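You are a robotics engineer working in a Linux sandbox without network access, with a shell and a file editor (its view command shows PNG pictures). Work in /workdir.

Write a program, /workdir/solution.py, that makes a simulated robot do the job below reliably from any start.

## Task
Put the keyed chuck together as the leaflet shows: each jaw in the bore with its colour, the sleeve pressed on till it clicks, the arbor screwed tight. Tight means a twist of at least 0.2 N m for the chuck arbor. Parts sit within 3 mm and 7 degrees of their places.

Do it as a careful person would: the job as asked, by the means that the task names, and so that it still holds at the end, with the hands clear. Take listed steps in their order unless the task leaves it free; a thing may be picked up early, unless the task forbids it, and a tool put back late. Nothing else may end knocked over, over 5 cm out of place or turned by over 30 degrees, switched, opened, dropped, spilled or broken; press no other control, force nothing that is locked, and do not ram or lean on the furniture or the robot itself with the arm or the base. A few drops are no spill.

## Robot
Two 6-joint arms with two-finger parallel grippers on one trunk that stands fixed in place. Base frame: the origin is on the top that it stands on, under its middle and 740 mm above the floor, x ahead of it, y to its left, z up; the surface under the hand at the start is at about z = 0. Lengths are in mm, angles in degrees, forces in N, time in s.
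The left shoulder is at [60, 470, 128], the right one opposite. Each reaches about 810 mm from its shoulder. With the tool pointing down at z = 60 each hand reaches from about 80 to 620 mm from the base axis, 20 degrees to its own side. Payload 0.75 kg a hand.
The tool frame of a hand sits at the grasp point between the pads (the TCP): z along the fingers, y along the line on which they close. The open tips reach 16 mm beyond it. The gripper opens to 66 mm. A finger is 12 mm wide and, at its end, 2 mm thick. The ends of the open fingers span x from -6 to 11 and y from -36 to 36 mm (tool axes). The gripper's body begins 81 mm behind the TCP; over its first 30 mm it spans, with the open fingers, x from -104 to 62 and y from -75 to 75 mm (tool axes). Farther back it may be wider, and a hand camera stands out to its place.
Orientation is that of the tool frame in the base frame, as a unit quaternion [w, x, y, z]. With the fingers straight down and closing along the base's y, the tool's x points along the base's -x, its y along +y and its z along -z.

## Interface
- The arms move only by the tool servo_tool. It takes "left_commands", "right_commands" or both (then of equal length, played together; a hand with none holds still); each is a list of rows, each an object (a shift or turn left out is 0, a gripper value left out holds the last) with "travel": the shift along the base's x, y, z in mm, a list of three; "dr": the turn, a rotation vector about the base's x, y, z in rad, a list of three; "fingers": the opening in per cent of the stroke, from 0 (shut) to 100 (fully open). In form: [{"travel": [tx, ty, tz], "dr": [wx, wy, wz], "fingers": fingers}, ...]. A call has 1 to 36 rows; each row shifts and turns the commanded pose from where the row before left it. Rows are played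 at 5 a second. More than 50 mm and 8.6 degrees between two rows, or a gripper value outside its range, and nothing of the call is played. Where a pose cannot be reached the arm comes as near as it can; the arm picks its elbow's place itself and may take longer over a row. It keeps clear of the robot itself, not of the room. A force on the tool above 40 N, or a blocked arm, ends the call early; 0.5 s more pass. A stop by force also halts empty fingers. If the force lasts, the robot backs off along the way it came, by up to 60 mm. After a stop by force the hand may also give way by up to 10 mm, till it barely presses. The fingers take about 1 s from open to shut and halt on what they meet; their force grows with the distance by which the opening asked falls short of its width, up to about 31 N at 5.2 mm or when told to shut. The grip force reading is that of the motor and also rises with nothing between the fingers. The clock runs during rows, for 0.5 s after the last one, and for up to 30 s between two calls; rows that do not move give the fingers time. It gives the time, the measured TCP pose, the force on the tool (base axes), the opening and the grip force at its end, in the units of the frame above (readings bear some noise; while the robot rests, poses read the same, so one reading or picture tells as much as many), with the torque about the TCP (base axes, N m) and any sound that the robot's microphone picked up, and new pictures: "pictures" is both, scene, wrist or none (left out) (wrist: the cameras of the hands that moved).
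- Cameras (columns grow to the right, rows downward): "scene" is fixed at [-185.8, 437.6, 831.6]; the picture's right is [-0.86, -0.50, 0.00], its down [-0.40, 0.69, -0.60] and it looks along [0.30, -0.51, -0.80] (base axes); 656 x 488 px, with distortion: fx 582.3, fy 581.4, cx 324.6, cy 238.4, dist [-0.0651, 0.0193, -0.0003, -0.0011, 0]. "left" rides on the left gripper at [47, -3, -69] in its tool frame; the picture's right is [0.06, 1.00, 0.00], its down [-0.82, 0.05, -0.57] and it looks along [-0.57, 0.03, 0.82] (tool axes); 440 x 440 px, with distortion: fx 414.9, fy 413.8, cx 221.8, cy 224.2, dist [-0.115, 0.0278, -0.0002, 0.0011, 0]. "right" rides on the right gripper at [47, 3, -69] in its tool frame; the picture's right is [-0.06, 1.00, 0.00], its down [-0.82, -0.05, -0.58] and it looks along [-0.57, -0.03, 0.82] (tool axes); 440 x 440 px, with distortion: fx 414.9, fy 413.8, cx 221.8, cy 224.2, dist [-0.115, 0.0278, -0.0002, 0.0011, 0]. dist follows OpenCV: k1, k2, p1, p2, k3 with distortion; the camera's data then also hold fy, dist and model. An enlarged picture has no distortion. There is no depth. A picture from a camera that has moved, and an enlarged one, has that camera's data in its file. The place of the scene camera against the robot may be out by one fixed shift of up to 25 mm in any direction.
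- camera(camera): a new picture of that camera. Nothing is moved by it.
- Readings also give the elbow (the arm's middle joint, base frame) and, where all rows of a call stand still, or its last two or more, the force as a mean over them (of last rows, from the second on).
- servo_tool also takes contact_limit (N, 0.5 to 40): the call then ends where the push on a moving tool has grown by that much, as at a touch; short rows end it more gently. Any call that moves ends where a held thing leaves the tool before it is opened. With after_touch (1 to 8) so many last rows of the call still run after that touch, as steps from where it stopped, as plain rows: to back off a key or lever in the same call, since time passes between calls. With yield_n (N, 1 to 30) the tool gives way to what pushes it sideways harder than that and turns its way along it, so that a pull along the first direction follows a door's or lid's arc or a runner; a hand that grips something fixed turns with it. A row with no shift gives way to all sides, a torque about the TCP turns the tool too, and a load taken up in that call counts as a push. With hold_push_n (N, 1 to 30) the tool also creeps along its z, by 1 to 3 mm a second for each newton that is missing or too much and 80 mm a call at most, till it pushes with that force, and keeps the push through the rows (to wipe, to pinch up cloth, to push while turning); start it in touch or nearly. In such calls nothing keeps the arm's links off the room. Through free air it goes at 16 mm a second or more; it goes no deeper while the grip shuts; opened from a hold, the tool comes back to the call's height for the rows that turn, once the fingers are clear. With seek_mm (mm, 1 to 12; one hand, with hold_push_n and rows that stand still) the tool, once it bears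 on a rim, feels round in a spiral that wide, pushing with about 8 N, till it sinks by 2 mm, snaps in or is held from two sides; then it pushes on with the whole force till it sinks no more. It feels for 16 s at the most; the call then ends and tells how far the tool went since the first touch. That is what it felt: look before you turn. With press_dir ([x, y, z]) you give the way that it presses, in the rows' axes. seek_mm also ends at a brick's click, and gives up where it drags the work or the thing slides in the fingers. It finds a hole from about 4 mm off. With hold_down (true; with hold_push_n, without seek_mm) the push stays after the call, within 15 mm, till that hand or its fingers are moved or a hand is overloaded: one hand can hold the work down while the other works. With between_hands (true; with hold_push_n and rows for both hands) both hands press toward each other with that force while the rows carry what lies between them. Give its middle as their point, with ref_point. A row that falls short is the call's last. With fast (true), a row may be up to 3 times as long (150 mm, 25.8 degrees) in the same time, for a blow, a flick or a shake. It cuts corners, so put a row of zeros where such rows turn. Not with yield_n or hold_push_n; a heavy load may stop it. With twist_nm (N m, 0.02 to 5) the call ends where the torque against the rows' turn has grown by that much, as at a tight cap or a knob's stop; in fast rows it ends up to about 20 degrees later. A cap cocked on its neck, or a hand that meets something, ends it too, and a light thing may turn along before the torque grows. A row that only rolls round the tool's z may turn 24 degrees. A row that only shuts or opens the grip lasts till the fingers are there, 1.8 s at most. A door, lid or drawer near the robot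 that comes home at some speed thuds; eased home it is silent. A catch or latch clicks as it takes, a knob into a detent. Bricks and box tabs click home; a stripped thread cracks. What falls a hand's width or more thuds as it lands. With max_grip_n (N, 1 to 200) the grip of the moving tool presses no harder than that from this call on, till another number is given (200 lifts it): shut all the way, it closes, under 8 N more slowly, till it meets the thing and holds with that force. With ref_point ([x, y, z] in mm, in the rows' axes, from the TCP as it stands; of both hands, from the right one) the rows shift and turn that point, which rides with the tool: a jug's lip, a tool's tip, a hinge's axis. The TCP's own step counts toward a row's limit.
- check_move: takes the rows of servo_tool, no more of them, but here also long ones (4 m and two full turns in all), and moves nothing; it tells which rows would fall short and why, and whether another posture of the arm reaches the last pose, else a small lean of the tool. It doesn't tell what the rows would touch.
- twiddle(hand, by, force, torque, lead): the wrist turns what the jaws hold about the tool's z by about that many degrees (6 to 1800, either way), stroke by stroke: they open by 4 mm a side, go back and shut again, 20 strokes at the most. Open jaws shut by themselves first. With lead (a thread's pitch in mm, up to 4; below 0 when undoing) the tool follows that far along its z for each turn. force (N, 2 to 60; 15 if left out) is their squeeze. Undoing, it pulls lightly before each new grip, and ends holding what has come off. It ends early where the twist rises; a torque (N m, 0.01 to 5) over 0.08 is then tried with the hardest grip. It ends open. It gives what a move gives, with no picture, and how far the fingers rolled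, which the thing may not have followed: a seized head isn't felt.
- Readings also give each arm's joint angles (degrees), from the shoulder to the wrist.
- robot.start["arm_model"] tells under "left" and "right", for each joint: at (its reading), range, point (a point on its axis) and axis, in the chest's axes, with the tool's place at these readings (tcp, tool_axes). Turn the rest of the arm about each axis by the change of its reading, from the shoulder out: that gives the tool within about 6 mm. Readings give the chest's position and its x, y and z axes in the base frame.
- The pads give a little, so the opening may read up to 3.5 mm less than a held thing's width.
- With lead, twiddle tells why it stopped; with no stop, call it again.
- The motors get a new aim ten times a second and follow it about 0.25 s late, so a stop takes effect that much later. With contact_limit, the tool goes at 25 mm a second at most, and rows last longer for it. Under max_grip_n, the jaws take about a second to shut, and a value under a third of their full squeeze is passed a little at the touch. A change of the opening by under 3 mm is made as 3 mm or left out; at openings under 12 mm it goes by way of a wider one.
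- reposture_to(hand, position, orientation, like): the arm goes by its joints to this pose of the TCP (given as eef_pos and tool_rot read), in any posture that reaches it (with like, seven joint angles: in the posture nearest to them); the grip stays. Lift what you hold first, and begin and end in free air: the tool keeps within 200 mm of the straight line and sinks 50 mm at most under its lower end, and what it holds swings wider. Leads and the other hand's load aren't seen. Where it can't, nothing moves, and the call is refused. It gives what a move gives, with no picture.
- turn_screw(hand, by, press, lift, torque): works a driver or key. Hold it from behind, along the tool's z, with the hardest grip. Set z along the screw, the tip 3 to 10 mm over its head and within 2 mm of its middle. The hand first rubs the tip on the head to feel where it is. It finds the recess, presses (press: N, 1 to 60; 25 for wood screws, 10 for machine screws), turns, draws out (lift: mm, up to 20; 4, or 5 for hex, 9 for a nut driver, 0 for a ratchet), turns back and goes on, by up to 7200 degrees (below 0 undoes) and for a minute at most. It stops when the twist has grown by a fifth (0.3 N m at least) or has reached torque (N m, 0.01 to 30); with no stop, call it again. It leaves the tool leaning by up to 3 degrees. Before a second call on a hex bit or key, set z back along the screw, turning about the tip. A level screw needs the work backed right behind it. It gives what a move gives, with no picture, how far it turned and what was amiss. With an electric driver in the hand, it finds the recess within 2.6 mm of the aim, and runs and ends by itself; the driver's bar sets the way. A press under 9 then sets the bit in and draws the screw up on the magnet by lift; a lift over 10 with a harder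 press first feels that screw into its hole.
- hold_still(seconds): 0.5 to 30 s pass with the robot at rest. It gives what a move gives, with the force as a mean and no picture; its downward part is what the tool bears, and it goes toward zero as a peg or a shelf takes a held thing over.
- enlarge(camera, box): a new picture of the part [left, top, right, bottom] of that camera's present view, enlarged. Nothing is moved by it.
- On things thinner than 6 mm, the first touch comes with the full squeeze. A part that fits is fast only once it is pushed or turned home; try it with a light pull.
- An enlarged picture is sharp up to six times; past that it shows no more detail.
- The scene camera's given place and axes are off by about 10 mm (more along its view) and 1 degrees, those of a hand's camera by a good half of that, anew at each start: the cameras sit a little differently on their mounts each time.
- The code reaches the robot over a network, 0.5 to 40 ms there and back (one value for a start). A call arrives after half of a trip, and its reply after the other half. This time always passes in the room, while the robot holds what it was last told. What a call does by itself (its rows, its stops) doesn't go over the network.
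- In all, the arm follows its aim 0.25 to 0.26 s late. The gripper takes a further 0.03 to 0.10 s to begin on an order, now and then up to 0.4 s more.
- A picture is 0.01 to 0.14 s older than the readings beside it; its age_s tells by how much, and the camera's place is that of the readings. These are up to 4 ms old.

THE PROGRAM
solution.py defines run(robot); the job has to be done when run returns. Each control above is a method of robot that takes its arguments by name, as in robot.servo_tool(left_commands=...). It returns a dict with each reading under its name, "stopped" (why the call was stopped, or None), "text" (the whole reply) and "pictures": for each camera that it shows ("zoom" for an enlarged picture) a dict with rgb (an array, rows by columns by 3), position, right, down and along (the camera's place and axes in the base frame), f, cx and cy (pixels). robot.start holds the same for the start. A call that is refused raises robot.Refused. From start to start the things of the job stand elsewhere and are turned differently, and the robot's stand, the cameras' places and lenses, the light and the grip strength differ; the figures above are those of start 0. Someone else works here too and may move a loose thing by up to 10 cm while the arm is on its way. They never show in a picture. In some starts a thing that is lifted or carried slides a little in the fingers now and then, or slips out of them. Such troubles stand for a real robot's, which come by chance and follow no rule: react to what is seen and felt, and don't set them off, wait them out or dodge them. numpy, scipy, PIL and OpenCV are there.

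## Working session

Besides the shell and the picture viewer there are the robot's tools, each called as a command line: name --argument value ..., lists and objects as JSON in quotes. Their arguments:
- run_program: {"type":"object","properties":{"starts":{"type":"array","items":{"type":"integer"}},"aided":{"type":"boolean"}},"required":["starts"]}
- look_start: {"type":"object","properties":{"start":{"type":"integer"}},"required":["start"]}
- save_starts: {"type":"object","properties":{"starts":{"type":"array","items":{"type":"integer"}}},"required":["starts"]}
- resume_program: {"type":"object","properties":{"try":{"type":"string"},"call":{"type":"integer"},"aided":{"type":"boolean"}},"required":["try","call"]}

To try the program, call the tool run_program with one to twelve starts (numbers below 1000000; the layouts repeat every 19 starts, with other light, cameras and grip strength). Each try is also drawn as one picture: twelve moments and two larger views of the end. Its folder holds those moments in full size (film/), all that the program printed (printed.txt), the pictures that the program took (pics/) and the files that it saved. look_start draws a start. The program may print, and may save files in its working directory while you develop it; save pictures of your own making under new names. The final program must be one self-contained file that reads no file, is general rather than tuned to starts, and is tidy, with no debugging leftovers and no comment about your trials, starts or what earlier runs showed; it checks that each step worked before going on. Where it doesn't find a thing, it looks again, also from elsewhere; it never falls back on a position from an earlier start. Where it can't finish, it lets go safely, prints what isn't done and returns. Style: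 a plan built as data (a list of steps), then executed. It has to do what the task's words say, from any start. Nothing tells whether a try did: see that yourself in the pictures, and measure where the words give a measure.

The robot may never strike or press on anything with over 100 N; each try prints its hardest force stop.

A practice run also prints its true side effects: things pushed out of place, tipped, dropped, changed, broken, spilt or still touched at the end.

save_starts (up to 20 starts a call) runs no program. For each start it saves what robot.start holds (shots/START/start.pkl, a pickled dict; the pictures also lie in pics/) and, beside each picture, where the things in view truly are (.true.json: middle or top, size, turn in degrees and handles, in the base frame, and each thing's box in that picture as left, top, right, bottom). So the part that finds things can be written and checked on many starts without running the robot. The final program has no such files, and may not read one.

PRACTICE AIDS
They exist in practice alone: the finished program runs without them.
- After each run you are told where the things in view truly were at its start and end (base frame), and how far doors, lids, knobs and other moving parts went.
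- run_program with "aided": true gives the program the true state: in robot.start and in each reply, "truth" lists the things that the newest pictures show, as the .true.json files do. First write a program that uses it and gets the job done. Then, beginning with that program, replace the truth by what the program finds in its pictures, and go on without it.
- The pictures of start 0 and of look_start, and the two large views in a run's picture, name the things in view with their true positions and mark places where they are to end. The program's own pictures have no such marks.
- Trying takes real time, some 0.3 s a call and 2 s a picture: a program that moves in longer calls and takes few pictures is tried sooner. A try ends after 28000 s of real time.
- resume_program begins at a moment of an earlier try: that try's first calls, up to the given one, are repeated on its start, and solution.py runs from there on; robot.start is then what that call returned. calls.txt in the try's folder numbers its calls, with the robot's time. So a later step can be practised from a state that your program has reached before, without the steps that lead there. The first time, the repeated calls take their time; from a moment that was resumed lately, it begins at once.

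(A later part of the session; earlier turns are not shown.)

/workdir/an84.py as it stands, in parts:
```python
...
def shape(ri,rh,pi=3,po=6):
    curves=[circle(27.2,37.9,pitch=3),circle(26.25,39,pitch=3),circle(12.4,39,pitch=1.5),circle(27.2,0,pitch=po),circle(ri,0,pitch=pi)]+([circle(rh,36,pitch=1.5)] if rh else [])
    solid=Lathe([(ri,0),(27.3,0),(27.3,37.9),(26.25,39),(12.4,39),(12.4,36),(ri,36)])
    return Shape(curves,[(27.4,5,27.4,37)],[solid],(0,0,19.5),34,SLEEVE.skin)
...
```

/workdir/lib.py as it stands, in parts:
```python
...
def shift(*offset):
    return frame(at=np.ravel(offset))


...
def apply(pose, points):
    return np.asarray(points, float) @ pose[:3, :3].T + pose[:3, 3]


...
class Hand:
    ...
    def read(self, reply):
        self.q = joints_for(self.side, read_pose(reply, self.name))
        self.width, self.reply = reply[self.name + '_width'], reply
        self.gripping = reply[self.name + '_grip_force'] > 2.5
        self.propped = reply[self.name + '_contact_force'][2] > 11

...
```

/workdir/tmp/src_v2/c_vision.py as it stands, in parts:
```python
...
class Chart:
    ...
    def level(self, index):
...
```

run_program --starts '[142,143,144,145,146,147,148,149]'

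```text
start 142: the simulator could not run this start; take another

start 143: the program ran to its end; ended at 1358 s after 568 calls; force stops 0; side effects: none; picture: runs/073_start143/film.png
truly, at the start (base frame, mm): chuck body on its stand middle [188.0, -25.0, 50.0], turned 165.0 degrees; red chuck jaw middle [202.0, 210.0, 36.0], turned -99.0 degrees; yellow chuck jaw middle [194.0, 155.0, 36.0], turned -99.0 degrees; blue chuck jaw middle [186.0, 101.0, 36.0], turned -99.0 degrees; split nut half middle [140.0, 288.0, 5.0], turned -106.0 degrees; split nut half middle [29.0, 113.0, 12.0], turned -130.0 degrees; back ring middle [82.0, -294.0, 20.0], turned -87.0 degrees; knurled sleeve middle [163.0, -152.0, 28.0], turned 57.0 degrees; chuck arbor middle [147.0, -334.0, 22.0], turned -72.0 degrees; chuck leaflet middle [411.0, 50.0, 133.0], turned -84.0 degrees; jaw board middle [149.0, 162.0, 16.0], turned -99.0 degrees; sleeve board middle [120.0, -245.0, 13.0], turned -87.0 degrees
truly, at the end (base frame, mm): chuck body on its stand middle [188.0, -25.0, 50.0], turned 165.0 degrees; yellow chuck jaw middle [200.0, -22.0, 56.0], turned 53.0 degrees; blue chuck jaw middle [179.0, -16.0, 56.0], turned -86.0 degrees; split nut half middle [200.0, -27.0, 67.0], turned -15.0 degrees; split nut half middle [176.0, -21.0, 67.0], turned 167.0 degrees; back ring middle [188.0, -24.0, 99.0], turned -76.0 degrees; knurled sleeve middle [188.0, -25.0, 76.0], turned 128.0 degrees; chuck arbor middle [188.0, -25.0, 120.0], turned -65.0 degrees; sleeve board middle [120.0, -245.0, 13.0], turned -87.0 degrees; jaw board middle [149.0, 164.0, 16.0], turned -98.0 degrees; chuck leaflet middle [411.0, 50.0, 133.0], turned -84.0 degrees
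the chuck is assembled

start 144: the simulator could not run this start; take another

start 145: the simulator could not run this start; take another

start 146: the simulator could not run this start; take another

start 147: the simulator could not run this start; take another

start 148: the program ran to its end; ended at 1568 s after 650 calls; force stops 0; side effects: none; picture: runs/073_start148/film.png
truly, at the start (base frame, mm): chuck body on its stand middle [132.0, -6.0, 50.0], turned -94.0 degrees; red chuck jaw middle [200.0, 288.0, 36.0], turned -93.0 degrees; yellow chuck jaw middle [197.0, 233.0, 36.0], turned -93.0 degrees; blue chuck jaw middle [195.0, 178.0, 36.0], turned -93.0 degrees; split nut half middle [110.0, 137.0, 12.0], turned -159.0 degrees; split nut half middle [70.0, 286.0, 14.0], turned 23.0 degrees; back ring middle [79.0, -280.0, 20.0], turned -67.0 degrees; knurled sleeve middle [105.0, -144.0, 28.0], turned 101.0 degrees; chuck arbor middle [108.0, -211.0, 22.0], turned -76.0 degrees; chuck leaflet middle [377.0, 50.0, 133.0], turned -86.0 degrees; jaw board middle [152.0, 235.0, 16.0], turned -93.0 degrees; sleeve board middle [96.0, -220.0, 13.0], turned -67.0 degrees
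truly, at the end (base frame, mm): chuck body on its stand middle [132.0, -6.0, 50.0], turned -94.0 degrees; red chuck jaw middle [145.0, -7.0, 56.0], turned -4.0 degrees; yellow chuck jaw middle [126.0, 5.0, 56.0], turned -39.0 degrees; blue chuck jaw middle [125.0, -17.0, 56.0], turned -116.0 degrees; split nut half middle [131.0, -18.0, 67.0], turned -96.0 degrees; split nut half middle [133.0, 6.0, 67.0], turned 86.0 degrees; back ring middle [132.0, -7.0, 98.0], turned -96.0 degrees; knurled sleeve middle [132.0, -6.0, 76.0], turned 140.0 degrees; chuck arbor middle [132.0, -6.0, 120.0], turned 1.0 degrees; jaw board middle [152.0, 235.0, 16.0], turned -92.0 degrees; sleeve board middle [96.0, -220.0, 13.0], turned -67.0 degrees; chuck leaflet middle [377.0, 50.0, 133.0], turned -86.0 degrees
first nut half: the first nut half is no longer where it was
the chuck is assembled

start 149: the program ran to its end; ended at 1301 s after 504 calls; force stops 0; side effects: none; picture: runs/073_start149/film.png
truly, at the start (base frame, mm): chuck body on its stand middle [146.0, 55.0, 50.0], turned -85.0 degrees; red chuck jaw middle [207.0, 302.0, 36.0], turned -94.0 degrees; yellow chuck jaw middle [204.0, 247.0, 36.0], turned -94.0 degrees; blue chuck jaw middle [200.0, 192.0, 36.0], turned -94.0 degrees; split nut half middle [173.0, 336.0, 14.0], turned 162.0 degrees; split nut half middle [60.0, 210.0, 14.0], turned -3.0 degrees; back ring middle [76.0, -264.0, 20.0], turned -85.0 degrees; knurled sleeve middle [105.0, -141.0, 28.0], turned -67.0 degrees; chuck arbor middle [189.0, -251.0, 22.0], turned 96.0 degrees; chuck leaflet middle [396.0, 95.0, 133.0], turned -90.0 degrees; jaw board middle [159.0, 250.0, 16.0], turned -94.0 degrees; sleeve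 board middle [112.0, -213.0, 13.0], turned -85.0 degrees
truly, at the end (base frame, mm): chuck body on its stand middle [146.0, 55.0, 50.0], turned -85.0 degrees; red chuck jaw middle [158.0, 57.0, 56.0], turned -92.0 degrees; yellow chuck jaw middle [138.0, 66.0, 56.0], turned 162.0 degrees; blue chuck jaw middle [141.0, 44.0, 56.0], turned -124.0 degrees; split nut half middle [147.0, 43.0, 67.0], turned -85.0 degrees; split nut half middle [144.0, 68.0, 67.0], turned 98.0 degrees; back ring middle [146.0, 55.0, 99.0], turned -101.0 degrees; knurled sleeve middle [146.0, 55.0, 76.0], turned -24.0 degrees; chuck arbor middle [146.0, 55.0, 120.0], turned 26.0 degrees; jaw board middle [158.0, 250.0, 16.0], turned -94.0 degrees; sleeve board middle [112.0, -212.0, 13.0], turned -85.0 degrees; chuck leaflet middle [396.0, 95.0, 133.0], turned -90.0 degrees
the chuck is assembled
```

```bash
cd /workdir; ls -d runs/073*; for d in runs/073*; do echo $d $(ls $d | wc -l) $(tail -n1 $d/calls.txt 2>/dev/null) $(ls $d/pics 2>/dev/null | wc -l); done; df -h /workdir /tmp | cat; du -sh runs tmp; free -g; nproc
```

```text
runs/073_start142
runs/073_start143
runs/073_start144
runs/073_start145
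runs/073_start146
runs/073_start147
runs/073_start148
runs/073_start149
runs/073_start142 3 60
runs/073_start143 6 568 1357.6 s servo_tool 296
runs/073_start144 3 60
runs/073_start145 3 60
runs/073_start146 3 60
runs/073_start147 3 60
runs/073_start148 6 650 1567.8 s servo_tool 354
runs/073_start149 6 504 1300.9 s servo_tool 286
Filesystem      Size  Used Avail Use% Mounted on
/dev/vda        252G   45G   38G  55% /
/dev/vda        252G   45G   38G  55% /
43G	runs
488M	tmp
               total        used        free      shared  buff/cache   available
Mem:               3           0           2           0           1           3
Swap:              0           0           0
2
```

```bash
cd /workdir; ls -la --time-style=full-iso runs/073_start142 runs/073_start144; ls -la --time-style=full-iso runs/073_start142/pics | tail -5; for s in 142 144 145 146 147; do cat runs/073_start$s/*.txt | tail -3; ls -t --time-style=full-iso -l runs/073_start$s/pics | sed -n 2p; done;  ls --time-style=full-iso -l runs/073_start143/pics | sed -n '2p;60,64p'
```

```text
runs/073_start142:
total 156
drwxr-xr-x   4 agent agent   4096 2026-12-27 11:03:17.131228241 +0000 .
drwxr-xr-x 222 agent agent  12288 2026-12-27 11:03:27.105366822 +0000 ..
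drwxr-xr-x   2 agent agent   4096 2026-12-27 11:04:57.099232457 +0000 .link
drwxr-xr-x   2 agent agent   4096 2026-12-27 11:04:57.097121569 +0000 pics
-rw-r--r--   1 agent agent      0 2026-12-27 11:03:17.131228241 +0000 printed.txt
-rw-r--r--   1 agent agent 131110 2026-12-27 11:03:16.767544338 +0000 solution.py

runs/073_start144:
total 156
drwxr-xr-x   4 agent agent   4096 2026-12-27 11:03:16.647228220 +0000 .
drwxr-xr-x 222 agent agent  12288 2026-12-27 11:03:27.105366822 +0000 ..
drwxr-xr-x   2 agent agent   4096 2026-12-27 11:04:56.448952515 +0000 .link
drwxr-xr-x   2 agent agent   4096 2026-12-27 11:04:56.448449175 +0000 pics
-rw-r--r--   1 agent agent      0 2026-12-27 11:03:16.631053070 +0000 printed.txt
-rw-r--r--   1 agent agent 131110 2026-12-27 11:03:16.164568616 +0000 solution.py
-rw-r--r-- 1 agent agent 258767 1970-01-01 00:00:00.000000000 +0000 072_left.png
-rw-r--r-- 1 agent agent    271 1970-01-01 00:00:00.000000000 +0000 074_left.json
-rw-r--r-- 1 agent agent 261076 1970-01-01 00:00:00.000000000 +0000 074_left.png
-rw-r--r-- 1 agent agent    271 1970-01-01 00:00:00.000000000 +0000 077_left.json
-rw-r--r-- 1 agent agent 260057 1970-01-01 00:00:00.000000000 +0000 077_left.png
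-rw-r--r-- 1 agent agent    273 1970-01-01 00:00:00.000000000 +0000 000_left.json
-rw-r--r-- 1 agent agent    273 1970-01-01 00:00:00.000000000 +0000 000_left.json
-rw-r--r-- 1 agent agent    269 1970-01-01 00:00:00.000000000 +0000 000_left.json
-rw-r--r-- 1 agent agent    270 1970-01-01 00:00:00.000000000 +0000 000_left.json
-rw-r--r-- 1 agent agent    270 1970-01-01 00:00:00.000000000 +0000 000_left.json
-rw-r--r-- 1 agent agent    272 1970-01-01 00:00:00.000000000 +0000 000_left.json
-rw-r--r-- 1 agent agent    272 1970-01-01 00:00:00.000000000 +0000 076_left.json
-rw-r--r-- 1 agent agent 202980 1970-01-01 00:00:00.000000000 +0000 076_left.png
-rw-r--r-- 1 agent agent    275 1970-01-01 00:00:00.000000000 +0000 079_right.json
-rw-r--r-- 1 agent agent 284912 1970-01-01 00:00:00.000000000 +0000 079_right.png
-rw-r--r-- 1 agent agent    275 1970-01-01 00:00:00.000000000 +0000 082_right.json
```

```bash
cd /workdir && ls && wc -l src/*.py solution.py && cat build.py && free -m && cat an92.py
```

```text
__pycache__
an1.py
an10.py
an11.py
an12.py
an13.py
an14.py
an15.py
an16.py
an17.py
an18.py
an19.py
an2.py
an20.py
an21.py
an22.py
an23.py
an24.py
an24b.py
an25.py
an25b.py
an26.py
an27.py
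an28.py
an29.py
an3.py
an30.py
an31.py
an32.py
an33.py
an34.py
an35.py
an36.py
an37.py
an38.py
an39.py
an4.py
an40.py
an41.py
an42.py
an43.py
an44.py
an45.py
an46.py
an47.py
an48.py
an49.py
an5.py
an50.py
an51.py
an52.py
an53.py
an54.py
an55.py
an56.py
an57.py
an58.py
an59.py
an6.py
an60.py
an61.py
an62.py
an63.py
an64.py
an65.py
an66.py
an67.py
an68.py
an69.py
an7.py
an70.py
an71.py
an72.py
an73.py
an74.py
an75.py
an76.py
an77.py
an78.py
an79.py
an8.py
an80.py
an81.py
an82.py
an83.py
an84.py
an85.py
an86.py
an87.py
an88.py
an89.py
an9.py
an90.py
an91.py
an92.py
bench.py
bench0.py
bench2.py
build.py
dev.py
devrun.py
drops.py
e1.py
e2.py
ed.py
full.py
geo1.py
geo2.py
geo3.py
geo4.py
geo5.py
geo6.py
held.py
lib.py
mont.py
n
nutdata.py
o
off.py
pics
plan19.py
pp
rescan.py
runs
s
sends.py
shots
show.py
solution.py
src
start0
survey.py
t.py
t2.py
t3.py
tidy1.py
tmp
tools.py
unused.py
wrap.py
    97 src/a_base.py
   258 src/b_shapes.py
   293 src/c_vision.py
   172 src/d_model.py
   146 src/e_find.py
   227 src/f_hand.py
   549 src/g_world.py
   772 src/h_job.py
  2514 solution.py
  5028 total
import glob,sys
src=''.join(open(f).read() for f in sorted(glob.glob('/workdir/src/[a-z]_*.py')))
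open('/workdir/lib.py','w').write(src)
if len(sys.argv)>1: open('/workdir/solution.py','w').write(src)
               total        used        free      shared  buff/cache   available
Mem:            3984         415        2941          13         899        3568
Swap:              0           0           0
import resource
import time
import numpy,cv2,scipy.ndimage,scipy.spatial.transform
M('libs')
from off import *
M('import')
run='072_start137';import glob
ck=sorted(int(f.split('_')[-1][:-4]) for f in glob.glob(f'runs/{run}/ck_*.pkl'))
job=offline(f'{run}/ck_{ck[1]}.pkl');M('ck');w=job.world
def views(ns):
    o=[]
    for n in ns:
        d=load(f'runs/{run}/v{n:03d}.pkl');v=lib.View(d['pic'],d['pose']);v.covers=[(lib.fingers_shape(d['width']),d['grip'])];o.append(v)
    return o
job.sweep=lambda *a:views(range(22,28))
f=lib.find_part
def g(c,*a,**k):
    r=f(c,*a,**k);M(f'find {nm(a[0])} levels {len(c.levels)} '+' '.join(f'{a[3](m):.3f}' for m in r[:4]));return r
lib.find_part=g
job.scan(job.hands['left'],'left',[p for p in w.parts if p.side=='left']);M('scan')
job.sweep=lambda *a:views(range(83,95))
p=w.part('first nut half');p.pose=None;w.merit_=w.merit;w.merit=lambda *a:w.merit_(*a)*.5
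job.scan(job.hands['left'],'left',[p]);M('scan2')
p=w.part('red jaw');m=lib.best_move(w,job.hands.values(),p);M('move')
p=w.part('second nut half');m=lib.best_move(w,job.hands.values(),p);M('move')
```

```bash
cd /workdir && grep -n "class Chart" -r src/ && grep -n "def scan" -r src/
```

```text
src/c_vision.py:209:class Chart:
src/h_job.py:209:    def scan(self, hand, stretch, parts, spots=SCAN):
```

```bash
cd /workdir && sed -n 195,293p src/c_vision.py && cat src/e_find.py
```

```text
            outlines = [view.outline(shape, pose, covers) for view in views]
        for _ in range(3):
            terms = [view.pull(edges, pose @ motion(step), reach) for view, edges, step in zip(views, outlines, own)]
            terms = [(h, g + h @ step, inv(h + tie)) for (h, g), step in zip(terms, own)]
            push = sum(tie @ soft @ g for _, g, soft in terms) - prior @ step_of(inv(believed) @ pose)
            common = np.linalg.solve(prior + sum(tie @ soft @ h for h, _, soft in terms), push)
            pose, own = pose @ motion(common), [soft @ (g - h @ common) for h, g, soft in terms]
    marks = np.concatenate([view.agreement(edges, pose @ motion(step))
                            for view, edges, step in zip(views, outlines, own)])
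    paint = np.concatenate([view.painted(shape, pose @ motion(step), covers) for view, step in zip(views, own)])
    return Match(pose, marks.sum() / (len(marks) + 4), (paint.sum() + .5) / (len(paint) + 1), len(marks),
                 sum(h for h, _, _ in terms))


class Chart:
    """The edges and paints of several pictures from above, drawn level by level on a grid over the table.

    The edges of `known` things are left out.
    """
    BORDER, LEVEL = 60, 3

    def __init__(self, views, box, cell, known=()):
        self.views, self.cell, self.levels = views, cell, {}
        self.grid = np.stack(np.meshgrid(np.arange(box[0], box[1], cell), np.arange(box[2], box[3], cell)), -1)
        self.clear, self.kept = [], np.ones(self.grid.shape[:2], np.float32)
        for view in views:
            pixels = lattice(*[np.arange(2, view.size[0], 8)] * 2)[:, ::-1]
            far = apply(view.pose, 150 * unit(np.c_[(pixels - view.centre) / view.focal, np.ones(len(pixels))]))
            hidden = np.zeros(len(far), bool)
            for shape, pose in view.covers:
                hidden |= shape.hides(apply(inv(pose), far), apply(inv(pose), view.pose[:3, 3]))
            hidden = cv2.dilate(np.float32(hidden).reshape(int(np.sqrt(len(far))), -1), np.ones((3, 3)))
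            clear = cv2.resize(1 - hidden, tuple(view.size))
            for shape, pose in known:
                points = apply(pose, shape.curves[:, :3])
                for top, foot in zip(*(np.int32(view.project(points - drop * Z)) for drop in (0, 9))):
                    cv2.line(clear, tuple(top), tuple(foot), 0, 8)
            self.clear.append(clear)

    def level(self, index):
        if index not in self.levels:
            points = np.dstack([self.grid, np.full(self.grid.shape[:2], index * self.LEVEL)])
            total, count = 0, 0
            for view, clear in zip(self.views, self.clear):
                uv = view.project(points)
                seen = sample(clear, uv) * view.holds(uv)
                maps = [*facing(sample(view.tone, uv), 2), *(sample(paint, uv) for paint in view.paints.values())]
                total, count = total + np.array(maps) * seen, count + seen
            self.levels[index] = np.pad(np.float32(total / (count + .25)) * self.kept,
                                        ((0, 0), (self.BORDER,) * 2, (self.BORDER,) * 2))
        return self.levels[index]

    def forget(self, points):
        """Blanks the chart around some points."""
        for u, v in np.int32((points[:, :2] - self.grid[0, 0]) / self.cell):
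            cv2.circle(self.kept, (int(u), int(v)), int(6 / self.cell), 0, -1)
        for level in self.levels.values():
            level *= np.pad(self.kept, self.BORDER)

    def score(self, shape, pose):
        """How well the shape fits at each cell, with its middle there and its turn and height as in the pose."""
        pose = shift(*-apply(pose, shape.middle)[:2], 0) @ pose
        eye, (rows, columns) = apply(inv(pose), 350 * Z), self.grid.shape[:2]
        edges = np.vstack([shape.edges(eye), shape.grain])
        edges = placed(pose, edges[~shape.hides(edges[:, :3], eye)])
        edges = edges[np.abs(edges[:, 5]) < .85]
        edges = edges[::1 + len(edges) // 110]
        bins = direction_bins(np.c_[-edges[:, 4], edges[:, 3]])
        weights = (np.abs(wrap(bins[:, None] - bins, 8)) < 1.5).sum(1) ** -.7
        layers = [(edges[:, :3], bins, weights / weights.sum() * len(edges) / (len(edges) + 15))]
        for paint, points in shape.skin.items():
            points = apply(pose, points[~shape.hides(points, eye)])
            weight = (.15 if paint in ('grey', 'dark') else .5) / (len(points) + 1)
            layers.append((points, itertools.repeat(8 + list(self.views[0].paints).index(paint)),
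                           itertools.repeat(weight)))
        score = np.zeros((rows, columns), np.float32)
        for points, channels, weights in layers:
            cells = np.int32(np.round(points / (self.cell, self.cell, self.LEVEL)))
            for (u, v, k), channel, weight in zip(cells, channels, weights):
                score += float(weight) * self.level(k)[channel, self.BORDER + v:, self.BORDER + u:][:rows, :columns]
        return score

    def peaks(self, shape, groups, places, each, allowed=True):
        """The best places for a shape that may lie in any of the poses, shifted over the table.

        For each place, it lists one pose from each of the groups that fit best there.
        """
        scores = [np.array([self.score(shape, pose) * allowed for pose in poses], np.float16) for poses in groups]
        best, found = np.max([score.max(0) for score in scores], 0), []
        while len(found) < places and best.max() > 0:
            distance, guesses = norm(self.grid - self.grid.reshape(-1, 2)[best.argmax()], axis=2), []
            for poses, score in zip(groups, scores):
                near = score[:, distance < 14]
                k, cell = np.unravel_index(near.argmax(), near.shape)
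                offset = self.grid[distance < 14][cell] - apply(poses[k], shape.middle)[:2]
                guesses.append((near.max(), shift(*offset, 0) @ poses[k]))
            found.append([pose for _, pose in sorted(guesses, key=lambda guess: -guess[0])[:each]])
            best[distance < 24] = 0
        return found


# ---------------------------------------------------------------- finding things in pictures


def quality(match):
    return match.share * (.55 + .45 * match.paint)


def find_fingers(pictures, mount, width):
    """The camera's pose in the frame of the grip, from pictures that all show the same empty fingers."""
    view = View({**pictures[0], 'rgb': np.max([picture['rgb'] for picture in pictures], 0)}, mount)
    fingers = fingers_shape(width)
    pose = view.slide(fingers, np.eye(4), 110, scales=np.arange(.7, 1.35, .012))
    match = fit([view], fingers, shift(pose[:3, 3]), (.7, 8), reaches=(8, 6, 4, 3, 2, 2), slop=(.001, .001))
    return inv(match.pose) @ mount, match.share


def find_body(view, covers=lambda pose: ()):
    """The chuck body, from any two of the coloured marks on its stand and collar."""
    marks = [(colour, apply(turn(Z, azimuth), radius * X), view.at_height(blob, z) - z * Z)
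             for colour, azimuth in BORES.items() for radius, z in ((DOT_RADIUS, STAND_TOP), (22.4, COLLAR))
             for blob in view.blobs(colour, 15, 2500)]
    guesses = []
    for (one, a, seen_a), (other, b, seen_b) in itertools.combinations(marks, 2):
        if one != other and abs(norm(seen_a - seen_b) / norm(a - b) - 1) < .17:
            middle = (seen_a + seen_b) / 2
            middle += (middle + 30 * Z - view.pose[:3, 3]) * (norm(a - b) / norm(seen_a - seen_b) - 1)
            pose = shift(middle) @ turn(Z, heading(seen_b - seen_a) - heading(b - a)) @ shift(-(a + b) / 2)
            guesses.append(fit([view], BODY, pose, (5, 12), covers(pose), (8, 5)))
    guesses = [fit([view], BODY, guess.pose, (5, 12), covers(guess.pose), (10, 7, 5, 3, 2, 2))
               for guess in sorted(guesses, key=quality)[-3:]]
    return max(guesses, key=quality, default=None)


def distinct(view, edges, pose):
    """The edges' pixels and normals, with weights that count edges only once where they crowd or run along a finger."""
    uv, normal = view.normals(edges, pose)
    crowd = np.exp(-np.sum((uv[:, None] - np.r_[uv, view.finger_edges]) ** 2, axis=2) / 12)
    return uv, normal, 1 / crowd.sum(1)


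def evidence(view, shape, hold):
    """How much of a picture speaks for a part being held in this way, less how much speaks against it."""
    pose = view.grip @ hold
    edges, paint = view.outline(shape, pose), view.painted(shape, pose)
    if not len(edges):
        return 0
    return distinct(view, edges, pose)[2] @ (view.agreement(edges, pose) - .3) + (paint - .6).sum() / 4


def fit_hold(view, shape, hold, guess=None, spread=((1.5, 4, 1.5), (1.5, 1, 1))):
    match = fit([view], shape, view.grip @ hold, spread, reaches=(6, 4, 3, 2), axes=view.grip[:3, :3], slop=(.01, .05),
                guess=None if guess is None else view.grip @ guess)
    return inv(view.grip) @ match.pose


def find_hold(view, shape, hold, site):
    """The likeliest pose of a held part that may have slid, or pivoted about its site, between the flat pads."""
    slides, guesses = lattice(np.arange(-14, 14.1, .7), [0], np.arange(-4, 4.)), []
    for pitch, depth in lattice(range(-36, 37, 4), (-4, 4, 12, 20)):
        trial = shift(0, 0, depth) @ turn(Y, pitch, apply(hold, site)) @ hold
        edges = view.outline(shape, view.grip @ trial)
        if len(edges):
            _, normal, weights = distinct(view, edges, view.grip @ trial)
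            uv = view.project(apply(view.grip, apply(trial, edges[:, :3]) + slides[:, None]))
            u, v = np.int32(np.clip(uv + .5, 0, view.size - 1)).T
            score = weights @ (view.facing[direction_bins(normal)[:, None], v, u] - .12)
            guesses.append((score.max(), shift(slides[score.argmax()]) @ trial))
    guesses.sort(key=lambda guess: -guess[0])
    holds = [fit_hold(view, shape, guess, spread=((.3, 6, .3), (3, .5, 3))) for _, guess in guesses[:12]]
    return fit_hold(view, shape, max([hold, *holds], key=functools.partial(evidence, view, shape)))


def split_turn(views, ring, covers):
    """By how many degrees the slit between the closed nut halves is turned from the ring's y; 0 if it hardly shows."""
    faces = ((24.5, 0, 1), (24.5, 0, 8), 24), ((23.5, 0, 10), (22.2, 0, 10), 6), ((21.7, 0, 9), (19.7, 0, 1), 24)
    profile, twists, marks = np.vstack([np.linspace(*face) for face in faces]), np.arange(-22, 22.1, .25), 0
    covers = [*covers, *((HALF, ring @ turn(Z, yaw)) for yaw in (0, 90, 180, 270))]
    for view, side in itertools.product(views, (90, -90)):
        points = np.array([apply(ring @ turn(Z, side + twist), profile) for twist in twists])
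        uv, shown = view.project(points), view.shows(points.reshape(-1, 3), covers).reshape(points.shape[:2])
        across, along = unit(np.gradient(uv, axis=0)), np.gradient(uv, axis=1)
        length = np.minimum(np.abs(across[..., 0] * along[..., 1] - across[..., 1] * along[..., 0]), 1.3)
        tone = ndimage.uniform_filter1d(sample(view.tone, uv), 3, axis=1)
        bend = ramp(norm(ndimage.gaussian_filter1d(tone, 2, axis=0, order=2), axis=2), .003, .02)
        marks += (bend * length * ndimage.minimum_filter(shown, (13, 3))).sum(1)
    marks = ndimage.gaussian_filter1d(marks, 8)
    best = twists[marks.argmax()]
    return best if abs(best) < 18 and marks.max() > 1.4 * marks[np.abs(twists - best) > 10].max() else 0


def find_flat(views, shape, box, covers, yaws=range(0, 360, 3)):
    """A large thing that stands flat on the table."""
    groups = [[turn(Z, yaw) for yaw in yaws[k::4]] for k in range(4)]
    poses = sum(Chart(views, box, 2 + shape.reach / 200).peaks(shape, groups, 3, 3), [])
    return max((fit(views, shape, pose, ((1, 1, 3), 5), covers, slop=(.7, 3)) for pose in poses), key=quality)


def resting(shape, up, floor=0):
    """The pose in which the shape's own direction `up` points up and its lowest point is on the floor."""
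    pose = align(unit(np.array(up, float)), Z)
    return shift(0, 0, floor - apply(pose, shape.points)[:, 2].min()) @ pose


def leaning(tilt, azimuth=0):
    return apply(turn(Z, azimuth) @ turn(Y, tilt), Z)


def ways_to_lie(shape, ways, step):
    """All poses to be searched: each (up, floor) at each turn about the vertical."""
    return [[turn(Z, yaw) @ pose for yaw in range(0, 1 if shape.round and abs(pose[2, 2]) > .999 else 360, step)]
            for pose in (resting(shape, up, floor) for up, floor in ways)]


LOOSE, LYING = (12, 5), ((1, 1, 12), (5, 5, 1))


def find_part(chart, shape, groups, covers, merit, places, each, allowed=True, spread=LOOSE):
    """Matches for a part at different places, the best first."""
    matches = []
    for guesses in chart.peaks(shape, groups, places, each, allowed):
        middle = apply(guesses[0], shape.middle)
        around = middle + lattice(*[(-14, 14)] * 2, [0])
        views = sorted(chart.views,
                       key=lambda view: norm(view.pose[:3, 3] - middle) - 50 * view.shows(around, []).sum())[:4]
        rough = sorted((fit(views, shape, pose, spread, covers, (5, 3)) for pose in guesses), key=merit, reverse=True)
        matches.append(max((fit(views, shape, match.pose, spread, covers, (4, 3, 2, 2))
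                            for match in rough[:1 + each // 3]), key=merit))
    return sorted(matches, key=merit, reverse=True)


def rests(kind, floors):
    """The ways in which a kind of part comes to rest, as (up, floor)."""
    half_leans = (*lattice((20, 38, 160), range(0, 360, 60)), (90, 22), (90, -22))
    level, propped = {
        'jaw': ((0, 78, 90, 102), [(leaning(tilt), 0) for tilt in (64, 116)]),
        'half': ((0, 90, 180, 270), [(leaning(*lean), 0) for lean in half_leans]),
        'sleeve': ((0, 90, 180), [(leaning(tilt), 0) for tilt in (16, 152, 166)]),
        'ring': ((0, 18), [(Z, 17)]),
        'arbor': ((0, 30, 60, 79, 90, 104), []),
    }[kind]
    return [(leaning(tilt), floor) for tilt in level for floor in floors] + propped


FLOORS = (0, 9, 20)
```

```bash
cd /workdir && sed -n 1,330p src/h_job.py
```

```text
# ---------------------------------------------------------------- the job

TWIST = .26  # N m at which the arbor counts as tight

# The middles of the stretches of table that are searched, and the spots about a middle from which the hand looks.
STRETCHES = {'left': (135, 245), 'middle': (135, 0), 'right': (135, -245),
             'far left': (350, 390), 'far right': (350, -390)}
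SCAN = [(70, 95), (-50, 95), (-50, 0), (70, 0), (70, -95), (-50, -95)]
CLOSE_SCAN = [(125, 120), (35, 130), (-65, 120), (-65, 40), (35, 50), (125, 40),
              (125, -40), (35, -50), (-65, -40), (-65, -120), (35, -130), (125, -120)]


class Job:
    """The steps of the plan and what they are made of. `done` names the steps that hold at present."""

    def __init__(self, robot):
        self.sounds = []
        self.hands = {name: Hand(robot, name, self.sounds) for name in SIDES}
        self.world, self.calibration, self.place = World(), None, None
        self.boards, self.overview, self.done = {}, {}, set()

    # ------------------------------------------------------------ getting about

    def go(self, hand, pose, width=None):
        for other in self.hands.values():
            if other is not hand and other.side * other.pose[1, 3] < 370:
                self.park(other)
        hand.play(route(self.world, hand, pose, width))

    def park(self, hand):
        hand.play(route(self.world, hand, parking(hand)), pace=45)

    def look_at(self, hand, target, distance, tilt, unlike=(), skip=()):
        pose = viewpoint(self.world, hand, target, distance, tilt, unlike, skip)
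        if pose is None:
            raise Trouble('no place from which the %s hand can look' % hand.name)
        self.go(hand, pose, STROKE)
        if hand.width < STROKE - 5:
            hand.spread(STROKE)
        return hand.look()

    # ------------------------------------------------------------ finding things

    def survey(self):
        """Finds the fingers, the body, the boards and the leaflet, and learns the arms' errors."""
        self.calibration, self.boards = Calibration({name: hand.model for name, hand in self.hands.items()}), {}
        for hand in self.hands.values():
            if self.overview:
                self.park(hand)
            else:
                raised = shift(220, hand.side * max(hand.side * hand.pose[1, 3], 140), 280) @ DOWN
                hand.play(np.clip(hand.straight(raised, parking(hand), step=40), JOINT_LOW, JOINT_HIGH), pace=45)
        for hand in self.hands.values():
            spots = ((110, 320), (195, 300), (195, 170), (100, 170), (190, 20))
            views = self.overview[hand.name] = self.sweep(hand, [(x, y * hand.side) for x, y in spots], 265)
            hand.eye, share = find_fingers([view.picture for view in views], hand.model.mount, hand.width)
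            if share < .5:
                raise Trouble('the %s fingers were not made out' % hand.name)
            self.measure(4 * [hand], self.overviews(hand.name)[::-1])
            self.find_board(hand)
        self.measure(list(self.hands.values()))
        self.find_leaflet()

    def sweep(self, hand, spots, height):
        """Pictures from above those of the spots that the hand can get to."""
        views = []
        for x, y in spots:
            poses = np.array([overhead(x + aside, y, height + rise, lean)
                              for rise in (0, 35) for aside in (0, -25, 25, -50, 50) for lean in (35, 26, 16)])
            free = (hand.margin(hand.joints(poses)) > 1) & (self.world.hand_room(poses, hand.width) > 20)
            with contextlib.suppress(Trouble):
                if free.any():
                    self.go(hand, poses[free.argmax()])
                    views.append(hand.look())
        return views

    def measure(self, hands, at_hand=()):
        """Learns the arms' errors from looks at the body by these hands in turn, anew if the looks do not agree.

        The last of the hands finds the body first, if it can in the views that are at hand.
        """
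        calibration, earlier = self.calibration, list(self.calibration.sightings)
        for strain in (4.5, 5.5, 6.5, 8):
            self.place = None
            if not any(self.see_body(view) is not None for view in at_hand):
                self.seek_body(hands[-1:])
            self.find_leaflet()
            views, place, missed = [], self.place, 0
            for hand, tilt in zip(hands, (24, 36, 24, 36)):
                views.append(self.look_at(hand, apply(self.world.body, 55 * Z), 215, tilt, views, [BODY]))
                missed += self.see_body(views[-1]) is None
            agreed = all(calibration.strain(hand.name) < strain for hand in hands)
            if agreed and missed <= len(hands) / 4 and self.place == place:
                return
            calibration.sightings, at_hand = list(earlier), ()
            calibration.solve()
        raise Trouble('the chuck body does not keep still')

    def overviews(self, *names):
        return [self.hands[name].place_view(view) for name in names for view in self.overview[name]]

    def find_leaflet(self):
        """Finds the line of the leaflet's foot, and then its ends along that line."""
        views = [view for view in self.overviews(*self.overview) if view.pose[0, 3] > 150]
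        pose = find_flat(views, LEAFLET, (200, 420, -220, 220), [], range(-130, -49, 2)).pose
        matches = [fit(views, LEAFLET, pose @ shift(x, 0, 0), ((1, 1, 3), 5), slop=(.7, 3))
                   for x in range(-150, 151, 10)]
        self.world.fixed['leaflet'] = LEAFLET, max(matches, key=lambda match: match.share * match.count ** .3).pose

    def find_board(self, hand):
        """Finds the board on a hand's side, which serves as a further landmark."""
        shape, calibration = JAW_BOARD if hand.side > 0 else SLEEVE_BOARD, self.calibration
        box = (0, 280, *sorted(hand.side * np.array([80, 360])))
        board = find_flat(self.overviews(hand.name), shape, box, [(BODY, self.world.body)])
        if board.share < .45:
            raise Trouble('the board on the %s was not found' % hand.name)
        place = calibration.new_place(board.pose)
        self.boards[hand.name + ' board'] = shape, place
        for view in self.overview[hand.name][:4]:
            hand.place_view(view)
            guess = view.slide(shape, calibration.pose(place), 20, scales=np.arange(.96, 1.041, .01))
            match = fit([view], shape, guess, (1.5, 5))
            if match.share > .55:
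                calibration.add(calibration.sighting(view, match, place))
        calibration.weed(place)
        self.update()

    def check_board(self, views, spot):
        """Takes note if the board on the side of a spot has been shifted; it then serves as a landmark no longer."""
        name = 'left board' if spot[1] > 0 else 'right board'
        shape, pose = self.world.fixed[name]
        covers = self.world.things(shape)
        match = fit(views, shape, pose, ((.01, .01, 2), (6, 6, 1.5)), covers,
                    guess=views[0].slide(shape, pose, 36, covers))
        if match.share < .4 and len(views) > 2:
            match = find_flat(views, shape, (-40, 320, spot[1] - 190, spot[1] + 190), covers)
        moved = shift(0, 0, pose[2, 3] - match.pose[2, 3]) @ match.pose
        if match.share > .55 and match.count > 60 and norm(apply(moved @ inv(pose), spot) - spot) > 3.5:
            self.boards.pop(name, None)
            self.world.fixed[name] = shape, moved

    def update(self):
        self.world.move_body(self.calibration.pose(self.place))
        self.world.fixed.update({name: (shape, self.calibration.pose(place))
                                 for name, (shape, place) in self.boards.items()})

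    def body_covers(self, view, pose):
        hand = view.hand
        return self.world.fitted(pose) + ([(hand.held.shape, view.grip @ hand.hold)] if hand.held else [])

    def see_body(self, view, search=True):
        """The body's pose as a view shows it, or None. What is seen also improves the arm's model."""
        world, calibration = self.world, self.calibration
        covers, match = functools.partial(self.body_covers, view), None
        if self.place is not None:
            guess = view.slide(BODY, world.body, 14 if search else 6, covers(world.body))
            match = fit([view], BODY, world.body, (1.5, 4) if search else (.5, 1.2), covers(guess), guess=guess)
        if search and (match is None or match.share < .55 or match.count < 60):
            match = max(filter(None, (match, find_body(view, covers))), key=quality, default=None)
        if (match is None or match.count < 35 or match.share < (.45 if match.count > 60 else .6)
                or angle(match.pose[:3, 2], Z) > 12):
            return None
        if self.place is None or calibration.surprise(calibration.sighting(view, match, self.place)) > 5.5:
            if not search:
                return None
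            self.place = calibration.new_place(match.pose)
        calibration.add(calibration.sighting(view, match, self.place))
        self.update()
        view.hand.place_view(view)
        return fit([view], BODY, world.body, (.15, (.7, .7, .4)), covers(world.body), (4, 3, 2), slop=(.01, .05)).pose

    def seek_body(self, hands):
        """Looks for the body over the middle of the table, best with an empty hand."""
        for hand in sorted(hands, key=lambda hand: (hand.held is not None, abs(hand.pose[1, 3]))):
            for y in (0, 70, -70):
                if any(self.see_body(view) is not None for view in self.sweep(hand, [(170, y)], 250)):
                    return
        raise Trouble('the chuck body was not found')

    def sight_body(self, hand, goal):
        """Looks at the body with the hand turned as at a pose near it, from where it shows past the hand's load."""
        world, view, options = self.world, copy.copy(self.overview[hand.name][0]), []
        offsets = lattice(*[np.arange(-66, 67, 22)] * 2, (0, 20, 45, 70))
        poses = np.array([shift(offset) @ goal for offset in offsets])
        free = (world.load_room(hand, poses, hand.width) > 9) & (hand.margin(hand.joints(poses)) > 0)
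        for distance, k in sorted(zip(norm(offsets[free], axis=1) / 40, np.flatnonzero(free))):
            if options and min(options)[0] < distance - 6:
                break
            view.grip, view.pose, view.covers = poses[k], poses[k] @ hand.eye, [(fingers_shape(hand.width), poses[k])]
            shown = len(view.outline(BODY, world.body, self.body_covers(view, world.body)))
            options.append((distance - min(shown / 40, 6), k))
        if not options:
            raise Trouble('no place from which the %s hand can see the chuck' % hand.name)
        self.go(hand, poses[min(options)[1]])
        view = hand.look()
        if hand.held:
            self.see_hold(hand, view)
        return self.see_body(view)

    def approach(self, hand, goal):
        """Looks at the body from near a pose given in its frame; tells whether it stands where it was thought to."""
        before = self.world.body
        if self.sight_body(hand, before @ goal) is None:
            self.seek_body(self.hands.values())
        return alike(self.world.body, before, 8, 4)

    def scan(self, hand, stretch, parts, spots=SCAN):
        """Looks for parts on a stretch of the table: quickly for those that show clearly, then thoroughly."""
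        world, (x, y), hints = self.world, STRETCHES[stretch], {}
        box = (x - 205, x + 205, y - 205, y + 205)
        views = self.sweep(hand, [(x + dx, y + hand.side * dy) for dx, dy in spots], 170)
        if not views:
            return
        if stretch in SIDES:
            self.check_board(views, np.array([x, y, 0]))
        fixtures = [*world.fixed.values(), (BODY, world.body)]
        for known, floors, places, least in ((fixtures, (0, 9), 4, .52), ([], FLOORS, 12, .27)):
            chart = Chart(views, box, 1.7, known)
            cells = np.dstack([chart.grid, np.full(chart.grid.shape[:2], 25)])
            allowed = world.clearance(cells, JAW_BOARD, SLEEVE_BOARD, *world.parts) > 4
            for part in [part for part in parts if part.pose is None]:
                for other in world.parts:
                    if other.pose is not None and (known or other.shape is part.shape):
                        chart.forget(apply(other.pose, other.shape.points))
                merit, covers = functools.partial(world.merit, part), world.things()
                ways = ways_to_lie(part.shape, rests(part.kind, floors), 15)
                matches = find_part(chart, part.shape, ways, covers, merit, places, 7, allowed)
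                matches += [fit(views, part.shape, pose, (3, 2), covers, (5, 3, 2)) for pose in world.holders(part)]
                matches.sort(key=merit, reverse=True)
                part.leads = [match.pose for match in matches[:3] if merit(match) > least] + hints.get(part, [])
                part.pose = part.leads.pop(0) if part.leads else None
                hints[part] = [match.pose for match in matches[:1] if merit(match) > .15]

    def find_parts(self):
        for hand in self.hands.values():
            self.scan(hand, hand.name, [part for part in self.world.parts if part.side == hand.name])

    def nearest_hands(self, part, y):
        """The hands, the one that is better placed for a part at this y first."""
        return sorted(self.hands.values(), key=lambda hand: -hand.side * y - 80 * (hand.name == part.side))

    def locate(self, part):
        """Makes sure of a part's pose; where it is not as expected, the table is searched."""
        stretches = sorted(STRETCHES, key=lambda name: norm(np.subtract(STRETCHES[name], (135, part.last_y))))
        for stretch in (None, *stretches):
            if stretch:
                self.scan(self.nearest_hands(part, STRETCHES[stretch][1])[0], stretch, [part], CLOSE_SCAN)
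            while part.pose is not None:
                if self.examine(part):
                    part.last_y, part.leads = part.middle()[1], []
                    return
                part.pose = part.leads.pop(0) if part.leads else None
        part.on_body = part.seat = free_seats(self.world, part)[0] if part.seat is None else part.seat
        raise Trouble('the %s was not found on the table' % part.name)

    def examine(self, part):
        """Takes two close looks at where a part is thought to be, and two more in doubt; tells whether it is there."""
        world, middle, views = self.world, part.middle(), []
        hand = next((hand for hand in self.nearest_hands(part, middle[1])
                     if viewpoint(world, hand, middle, 165, 12) is not None), None)
        if hand is None:
            return False
        for tilts, enough in (((12, 36), .48), ((24, 48), .32)):
            for tilt in tilts:
                views.append(self.look_at(hand, middle, 165, tilt, views, [part.shape]))
            self.check_board(views[-2:], middle)
            match = world.identify(part, views)
            merit = world.merit(part, match) if match else 0
            if merit > enough:
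                part.pose = world.grounded(part, match.pose)
                return True
            if merit < .27:
                break
        return False

    # ------------------------------------------------------------ taking a part

    def pick(self, hand, part, grasp, grip):
        """Takes a part and lifts it."""
        hold, opening = inv(grip) @ part.pose, safe_opening(self.world, part, grasp, grip)
        hand.spread(opening)
        self.go(hand, grip @ shift(0, 0, -30))
        view, covers = hand.look(), self.world.things(part)
        match = fit([view], part.shape, part.pose, (1.5, 1.5), covers, (6, 4, 3, 2), slop=(.01, .05),
                    guess=view.slide(part.shape, part.pose, 16, covers))
        if quality(match) < .35 or gap(match.pose, part.pose)[0] > 8:
            raise Trouble('the %s is no longer where it was' % part.name)
        ray = apply(match.pose, part.shape.middle) - view.pose[:3, 3]
        rise = apply(match.pose, part.shape.middle)[2] - part.middle()[2]
        seen = shift(ray / ray[2] * (np.clip(rise, -1, 1) - rise)) @ match.pose
        grip = hand.reachable(seen @ inv(hold))
        hand.play(hand.straight(grip @ shift(0, 0, -14)), pace=12)
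        if hand.settle(grip @ shift(0, 0, -14), within=1.5) < 4.5:
            hand.play(hand.straight(grip), pace=6)
            if hand.settle(grip, within=1.1, weights=(1, 1, 1)) < 4:
                hand.squeeze(part.force)
        if not (hand.gripping and grasp.width - 5 < hand.width < grasp.width + 2):
            hand.spread(opening)
            self.withdraw(hand)
            raise Trouble('the fingers did not close properly on the %s' % part.name)
        hold = inv(hand.pose) @ seen
        hand.take(part, grasp, shift(0, apply(inv(grip) @ seen, grasp.site)[1] - apply(hold, grasp.site)[1], 0) @ hold)
        rise = part.pose[:3, 2] * 34 if part.kind in ('jaw', 'arbor') and part.pose[2, 2] > .9 else 22 * Z
        fitted, part.pose, part.on_body = part.on_body is not None, None, None
        if part.kind == 'sleeve':
            self.sounds.clear()
        if fitted:
            self.draw_back(hand)
        else:
            part.seat = None
            hand.play(hand.straight(hand.reachable(shift(rise) @ hand.pose)), pace=8)
        self.see_hold(hand, hand.look())

    def see_hold(self, hand, view):
        """Finds how the part lies between the fingers; one that has shifted there gets a new first hold."""
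        part, view = hand.held, copy.copy(view)
        if hand.lost_hold():
            raise Trouble('the %s slipped out of the fingers' % part.name)
        view.covers = [*view.covers, (BODY, self.world.body), *self.world.fitted(self.world.body)]
        hold = fit_hold(view, part.shape, hand.first_hold, hand.hold)
        found = find_hold(view, part.shape, hand.hold, hand.grasp.site)
        clarity, rival = evidence(view, part.shape, hold), evidence(view, part.shape, found)
        if rival > max(1.15 * clarity + (1.5 if clarity < .75 * hand.clarity else 6), 9):
            hand.first_hold, hold, clarity = found, found, rival
        if clarity > 4:
            hand.hold, hand.clarity = hold, clarity

    # ------------------------------------------------------------ bringing it to the chuck
```

```bash
cd /workdir && cat ed.py && python - <<'E'
from ed import *
import re
p='src/c_vision.py';s=open(p).read()
def rep(a,b):
    global s
    assert s.count(a)==1,(a,s.count(a));s=s.replace(a,b)
rep('''            self.levels[index] = np.pad(np.float32(total / (count + .25)) * self.kept,
                                        ((0, 0), (self.BORDER,) * 2, (self.BORDER,) * 2))
''','''            self.levels[index] = np.float32(total / (count + .25)) * self.kept
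''')
rep("level *= np.pad(self.kept, self.BORDER)","level *= self.kept")
rep('''        score = np.zeros((rows, columns), np.float32)
''','''        border = self.BORDER
        score = np.zeros((rows + 2 * border, columns + 2 * border), np.float32)
''')
rep('''                score += float(weight) * self.level(k)[channel, self.BORDER + v:, self.BORDER + u:][:rows, :columns]
        return score
''','''                score[border - v:, border - u:][:rows, :columns] += float(weight) * self.level(k)[channel]
        return score[border:-border, border:-border]
''')
rep('''        scores = [np.array([self.score(shape, pose) * allowed for pose in poses], np.float16) for poses in groups]
        best, found = np.max([score.max(0) for score in scores], 0), []
''','''        stacks = (np.array([self.score(shape, pose) * allowed for pose in poses], np.float16) for poses in groups)
        scores, choices = zip(*((stack.max(0), np.uint8(stack.argmax(0))) for stack in stacks))
        best, found = np.max(scores, 0), []
''')
rep('''            for poses, score in zip(groups, scores):
                near = score[:, distance < 14]
                k, cell = np.unravel_index(near.argmax(), near.shape)
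                offset = self.grid[distance < 14][cell] - apply(poses[k], shape.middle)[:2]
                guesses.append((near.max(), shift(*offset, 0) @ poses[k]))
''','''            for poses, score, choice in zip(groups, scores, choices):
                cell = tuple(np.argwhere(distance < 14)[score[distance < 14].argmax()])
                pose = poses[choice[cell]]
                guesses.append((score[cell], shift(*self.grid[cell] - apply(pose, shape.middle)[:2], 0) @ pose))
''')
open(p,'w').write(s)
E
python an92.py 2>&1 | tail -20; python build.py; echo ---; python an92.py 2>&1 | tail -20
```

```text
def sub(f,a,b,n=1):
    f=f if '/' in f or not f[1]=='_' else '/workdir/src/'+f
    s=open(f).read();assert s.count(a)>=1,(f,'missing',a[:80]);assert n==0 or s.count(a)==n,(f,s.count(a),a[:80]);open(f,'w').write(s.replace(a,b))
def between(f,a,b,new):
    f=f if '/' in f or not f[1]=='_' else '/workdir/src/'+f
    s=open(f).read();i=s.index(a);j=s.index(b,i+1) if b else len(s);open(f,'w').write(s[:i]+new+s[j:])
libs peak 78 now 78 cpu 1
import peak 99 now 100 cpu 1
ck peak 245 now 223 cpu 4
find JAW levels 17 0.748 0.197 0.046 0.038 peak 401 now 402 cpu 8
find JAW levels 17 0.109 0.086 0.075 0.064 peak 402 now 402 cpu 12
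find JAW levels 17 0.752 0.197 0.046 0.025 peak 402 now 402 cpu 15
find HALF levels 20 0.563 0.556 0.343 0.301 peak 473 now 449 cpu 23
find HALF levels 20 0.556 0.343 0.301 0.268 peak 473 now 449 cpu 30
find JAW levels 22 0.294 0.191 0.131 0.103 peak 473 now 434 cpu 40
scan peak 473 now 228 cpu 41
find HALF levels 13 0.284 0.098 0.058 0.050 peak 474 now 450 cpu 50
find HALF levels 16 0.284 0.141 0.126 0.097 peak 506 now 460 cpu 64
scan2 peak 506 now 306 cpu 64
move peak 506 now 313 cpu 68
move peak 506 now 329 cpu 97
---
libs peak 78 now 78 cpu 1
import peak 99 now 100 cpu 1
ck peak 245 now 223 cpu 3
find JAW levels 17 0.748 0.197 0.046 0.038 peak 326 now 326 cpu 8
find JAW levels 17 0.109 0.086 0.075 0.064 peak 326 now 326 cpu 12
find JAW levels 17 0.752 0.197 0.046 0.025 peak 326 now 326 cpu 15
find HALF levels 20 0.563 0.556 0.343 0.301 peak 338 now 338 cpu 22
find HALF levels 20 0.556 0.343 0.301 0.268 peak 338 now 338 cpu 30
find JAW levels 22 0.294 0.191 0.131 0.103 peak 339 now 339 cpu 39
scan peak 339 now 240 cpu 40
find HALF levels 13 0.284 0.098 0.058 0.050 peak 362 now 362 cpu 48
find HALF levels 16 0.284 0.141 0.126 0.097 peak 372 now 372 cpu 63
scan2 peak 372 now 306 cpu 63
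move peak 372 now 313 cpu 69
move peak 372 now 329 cpu 97
```

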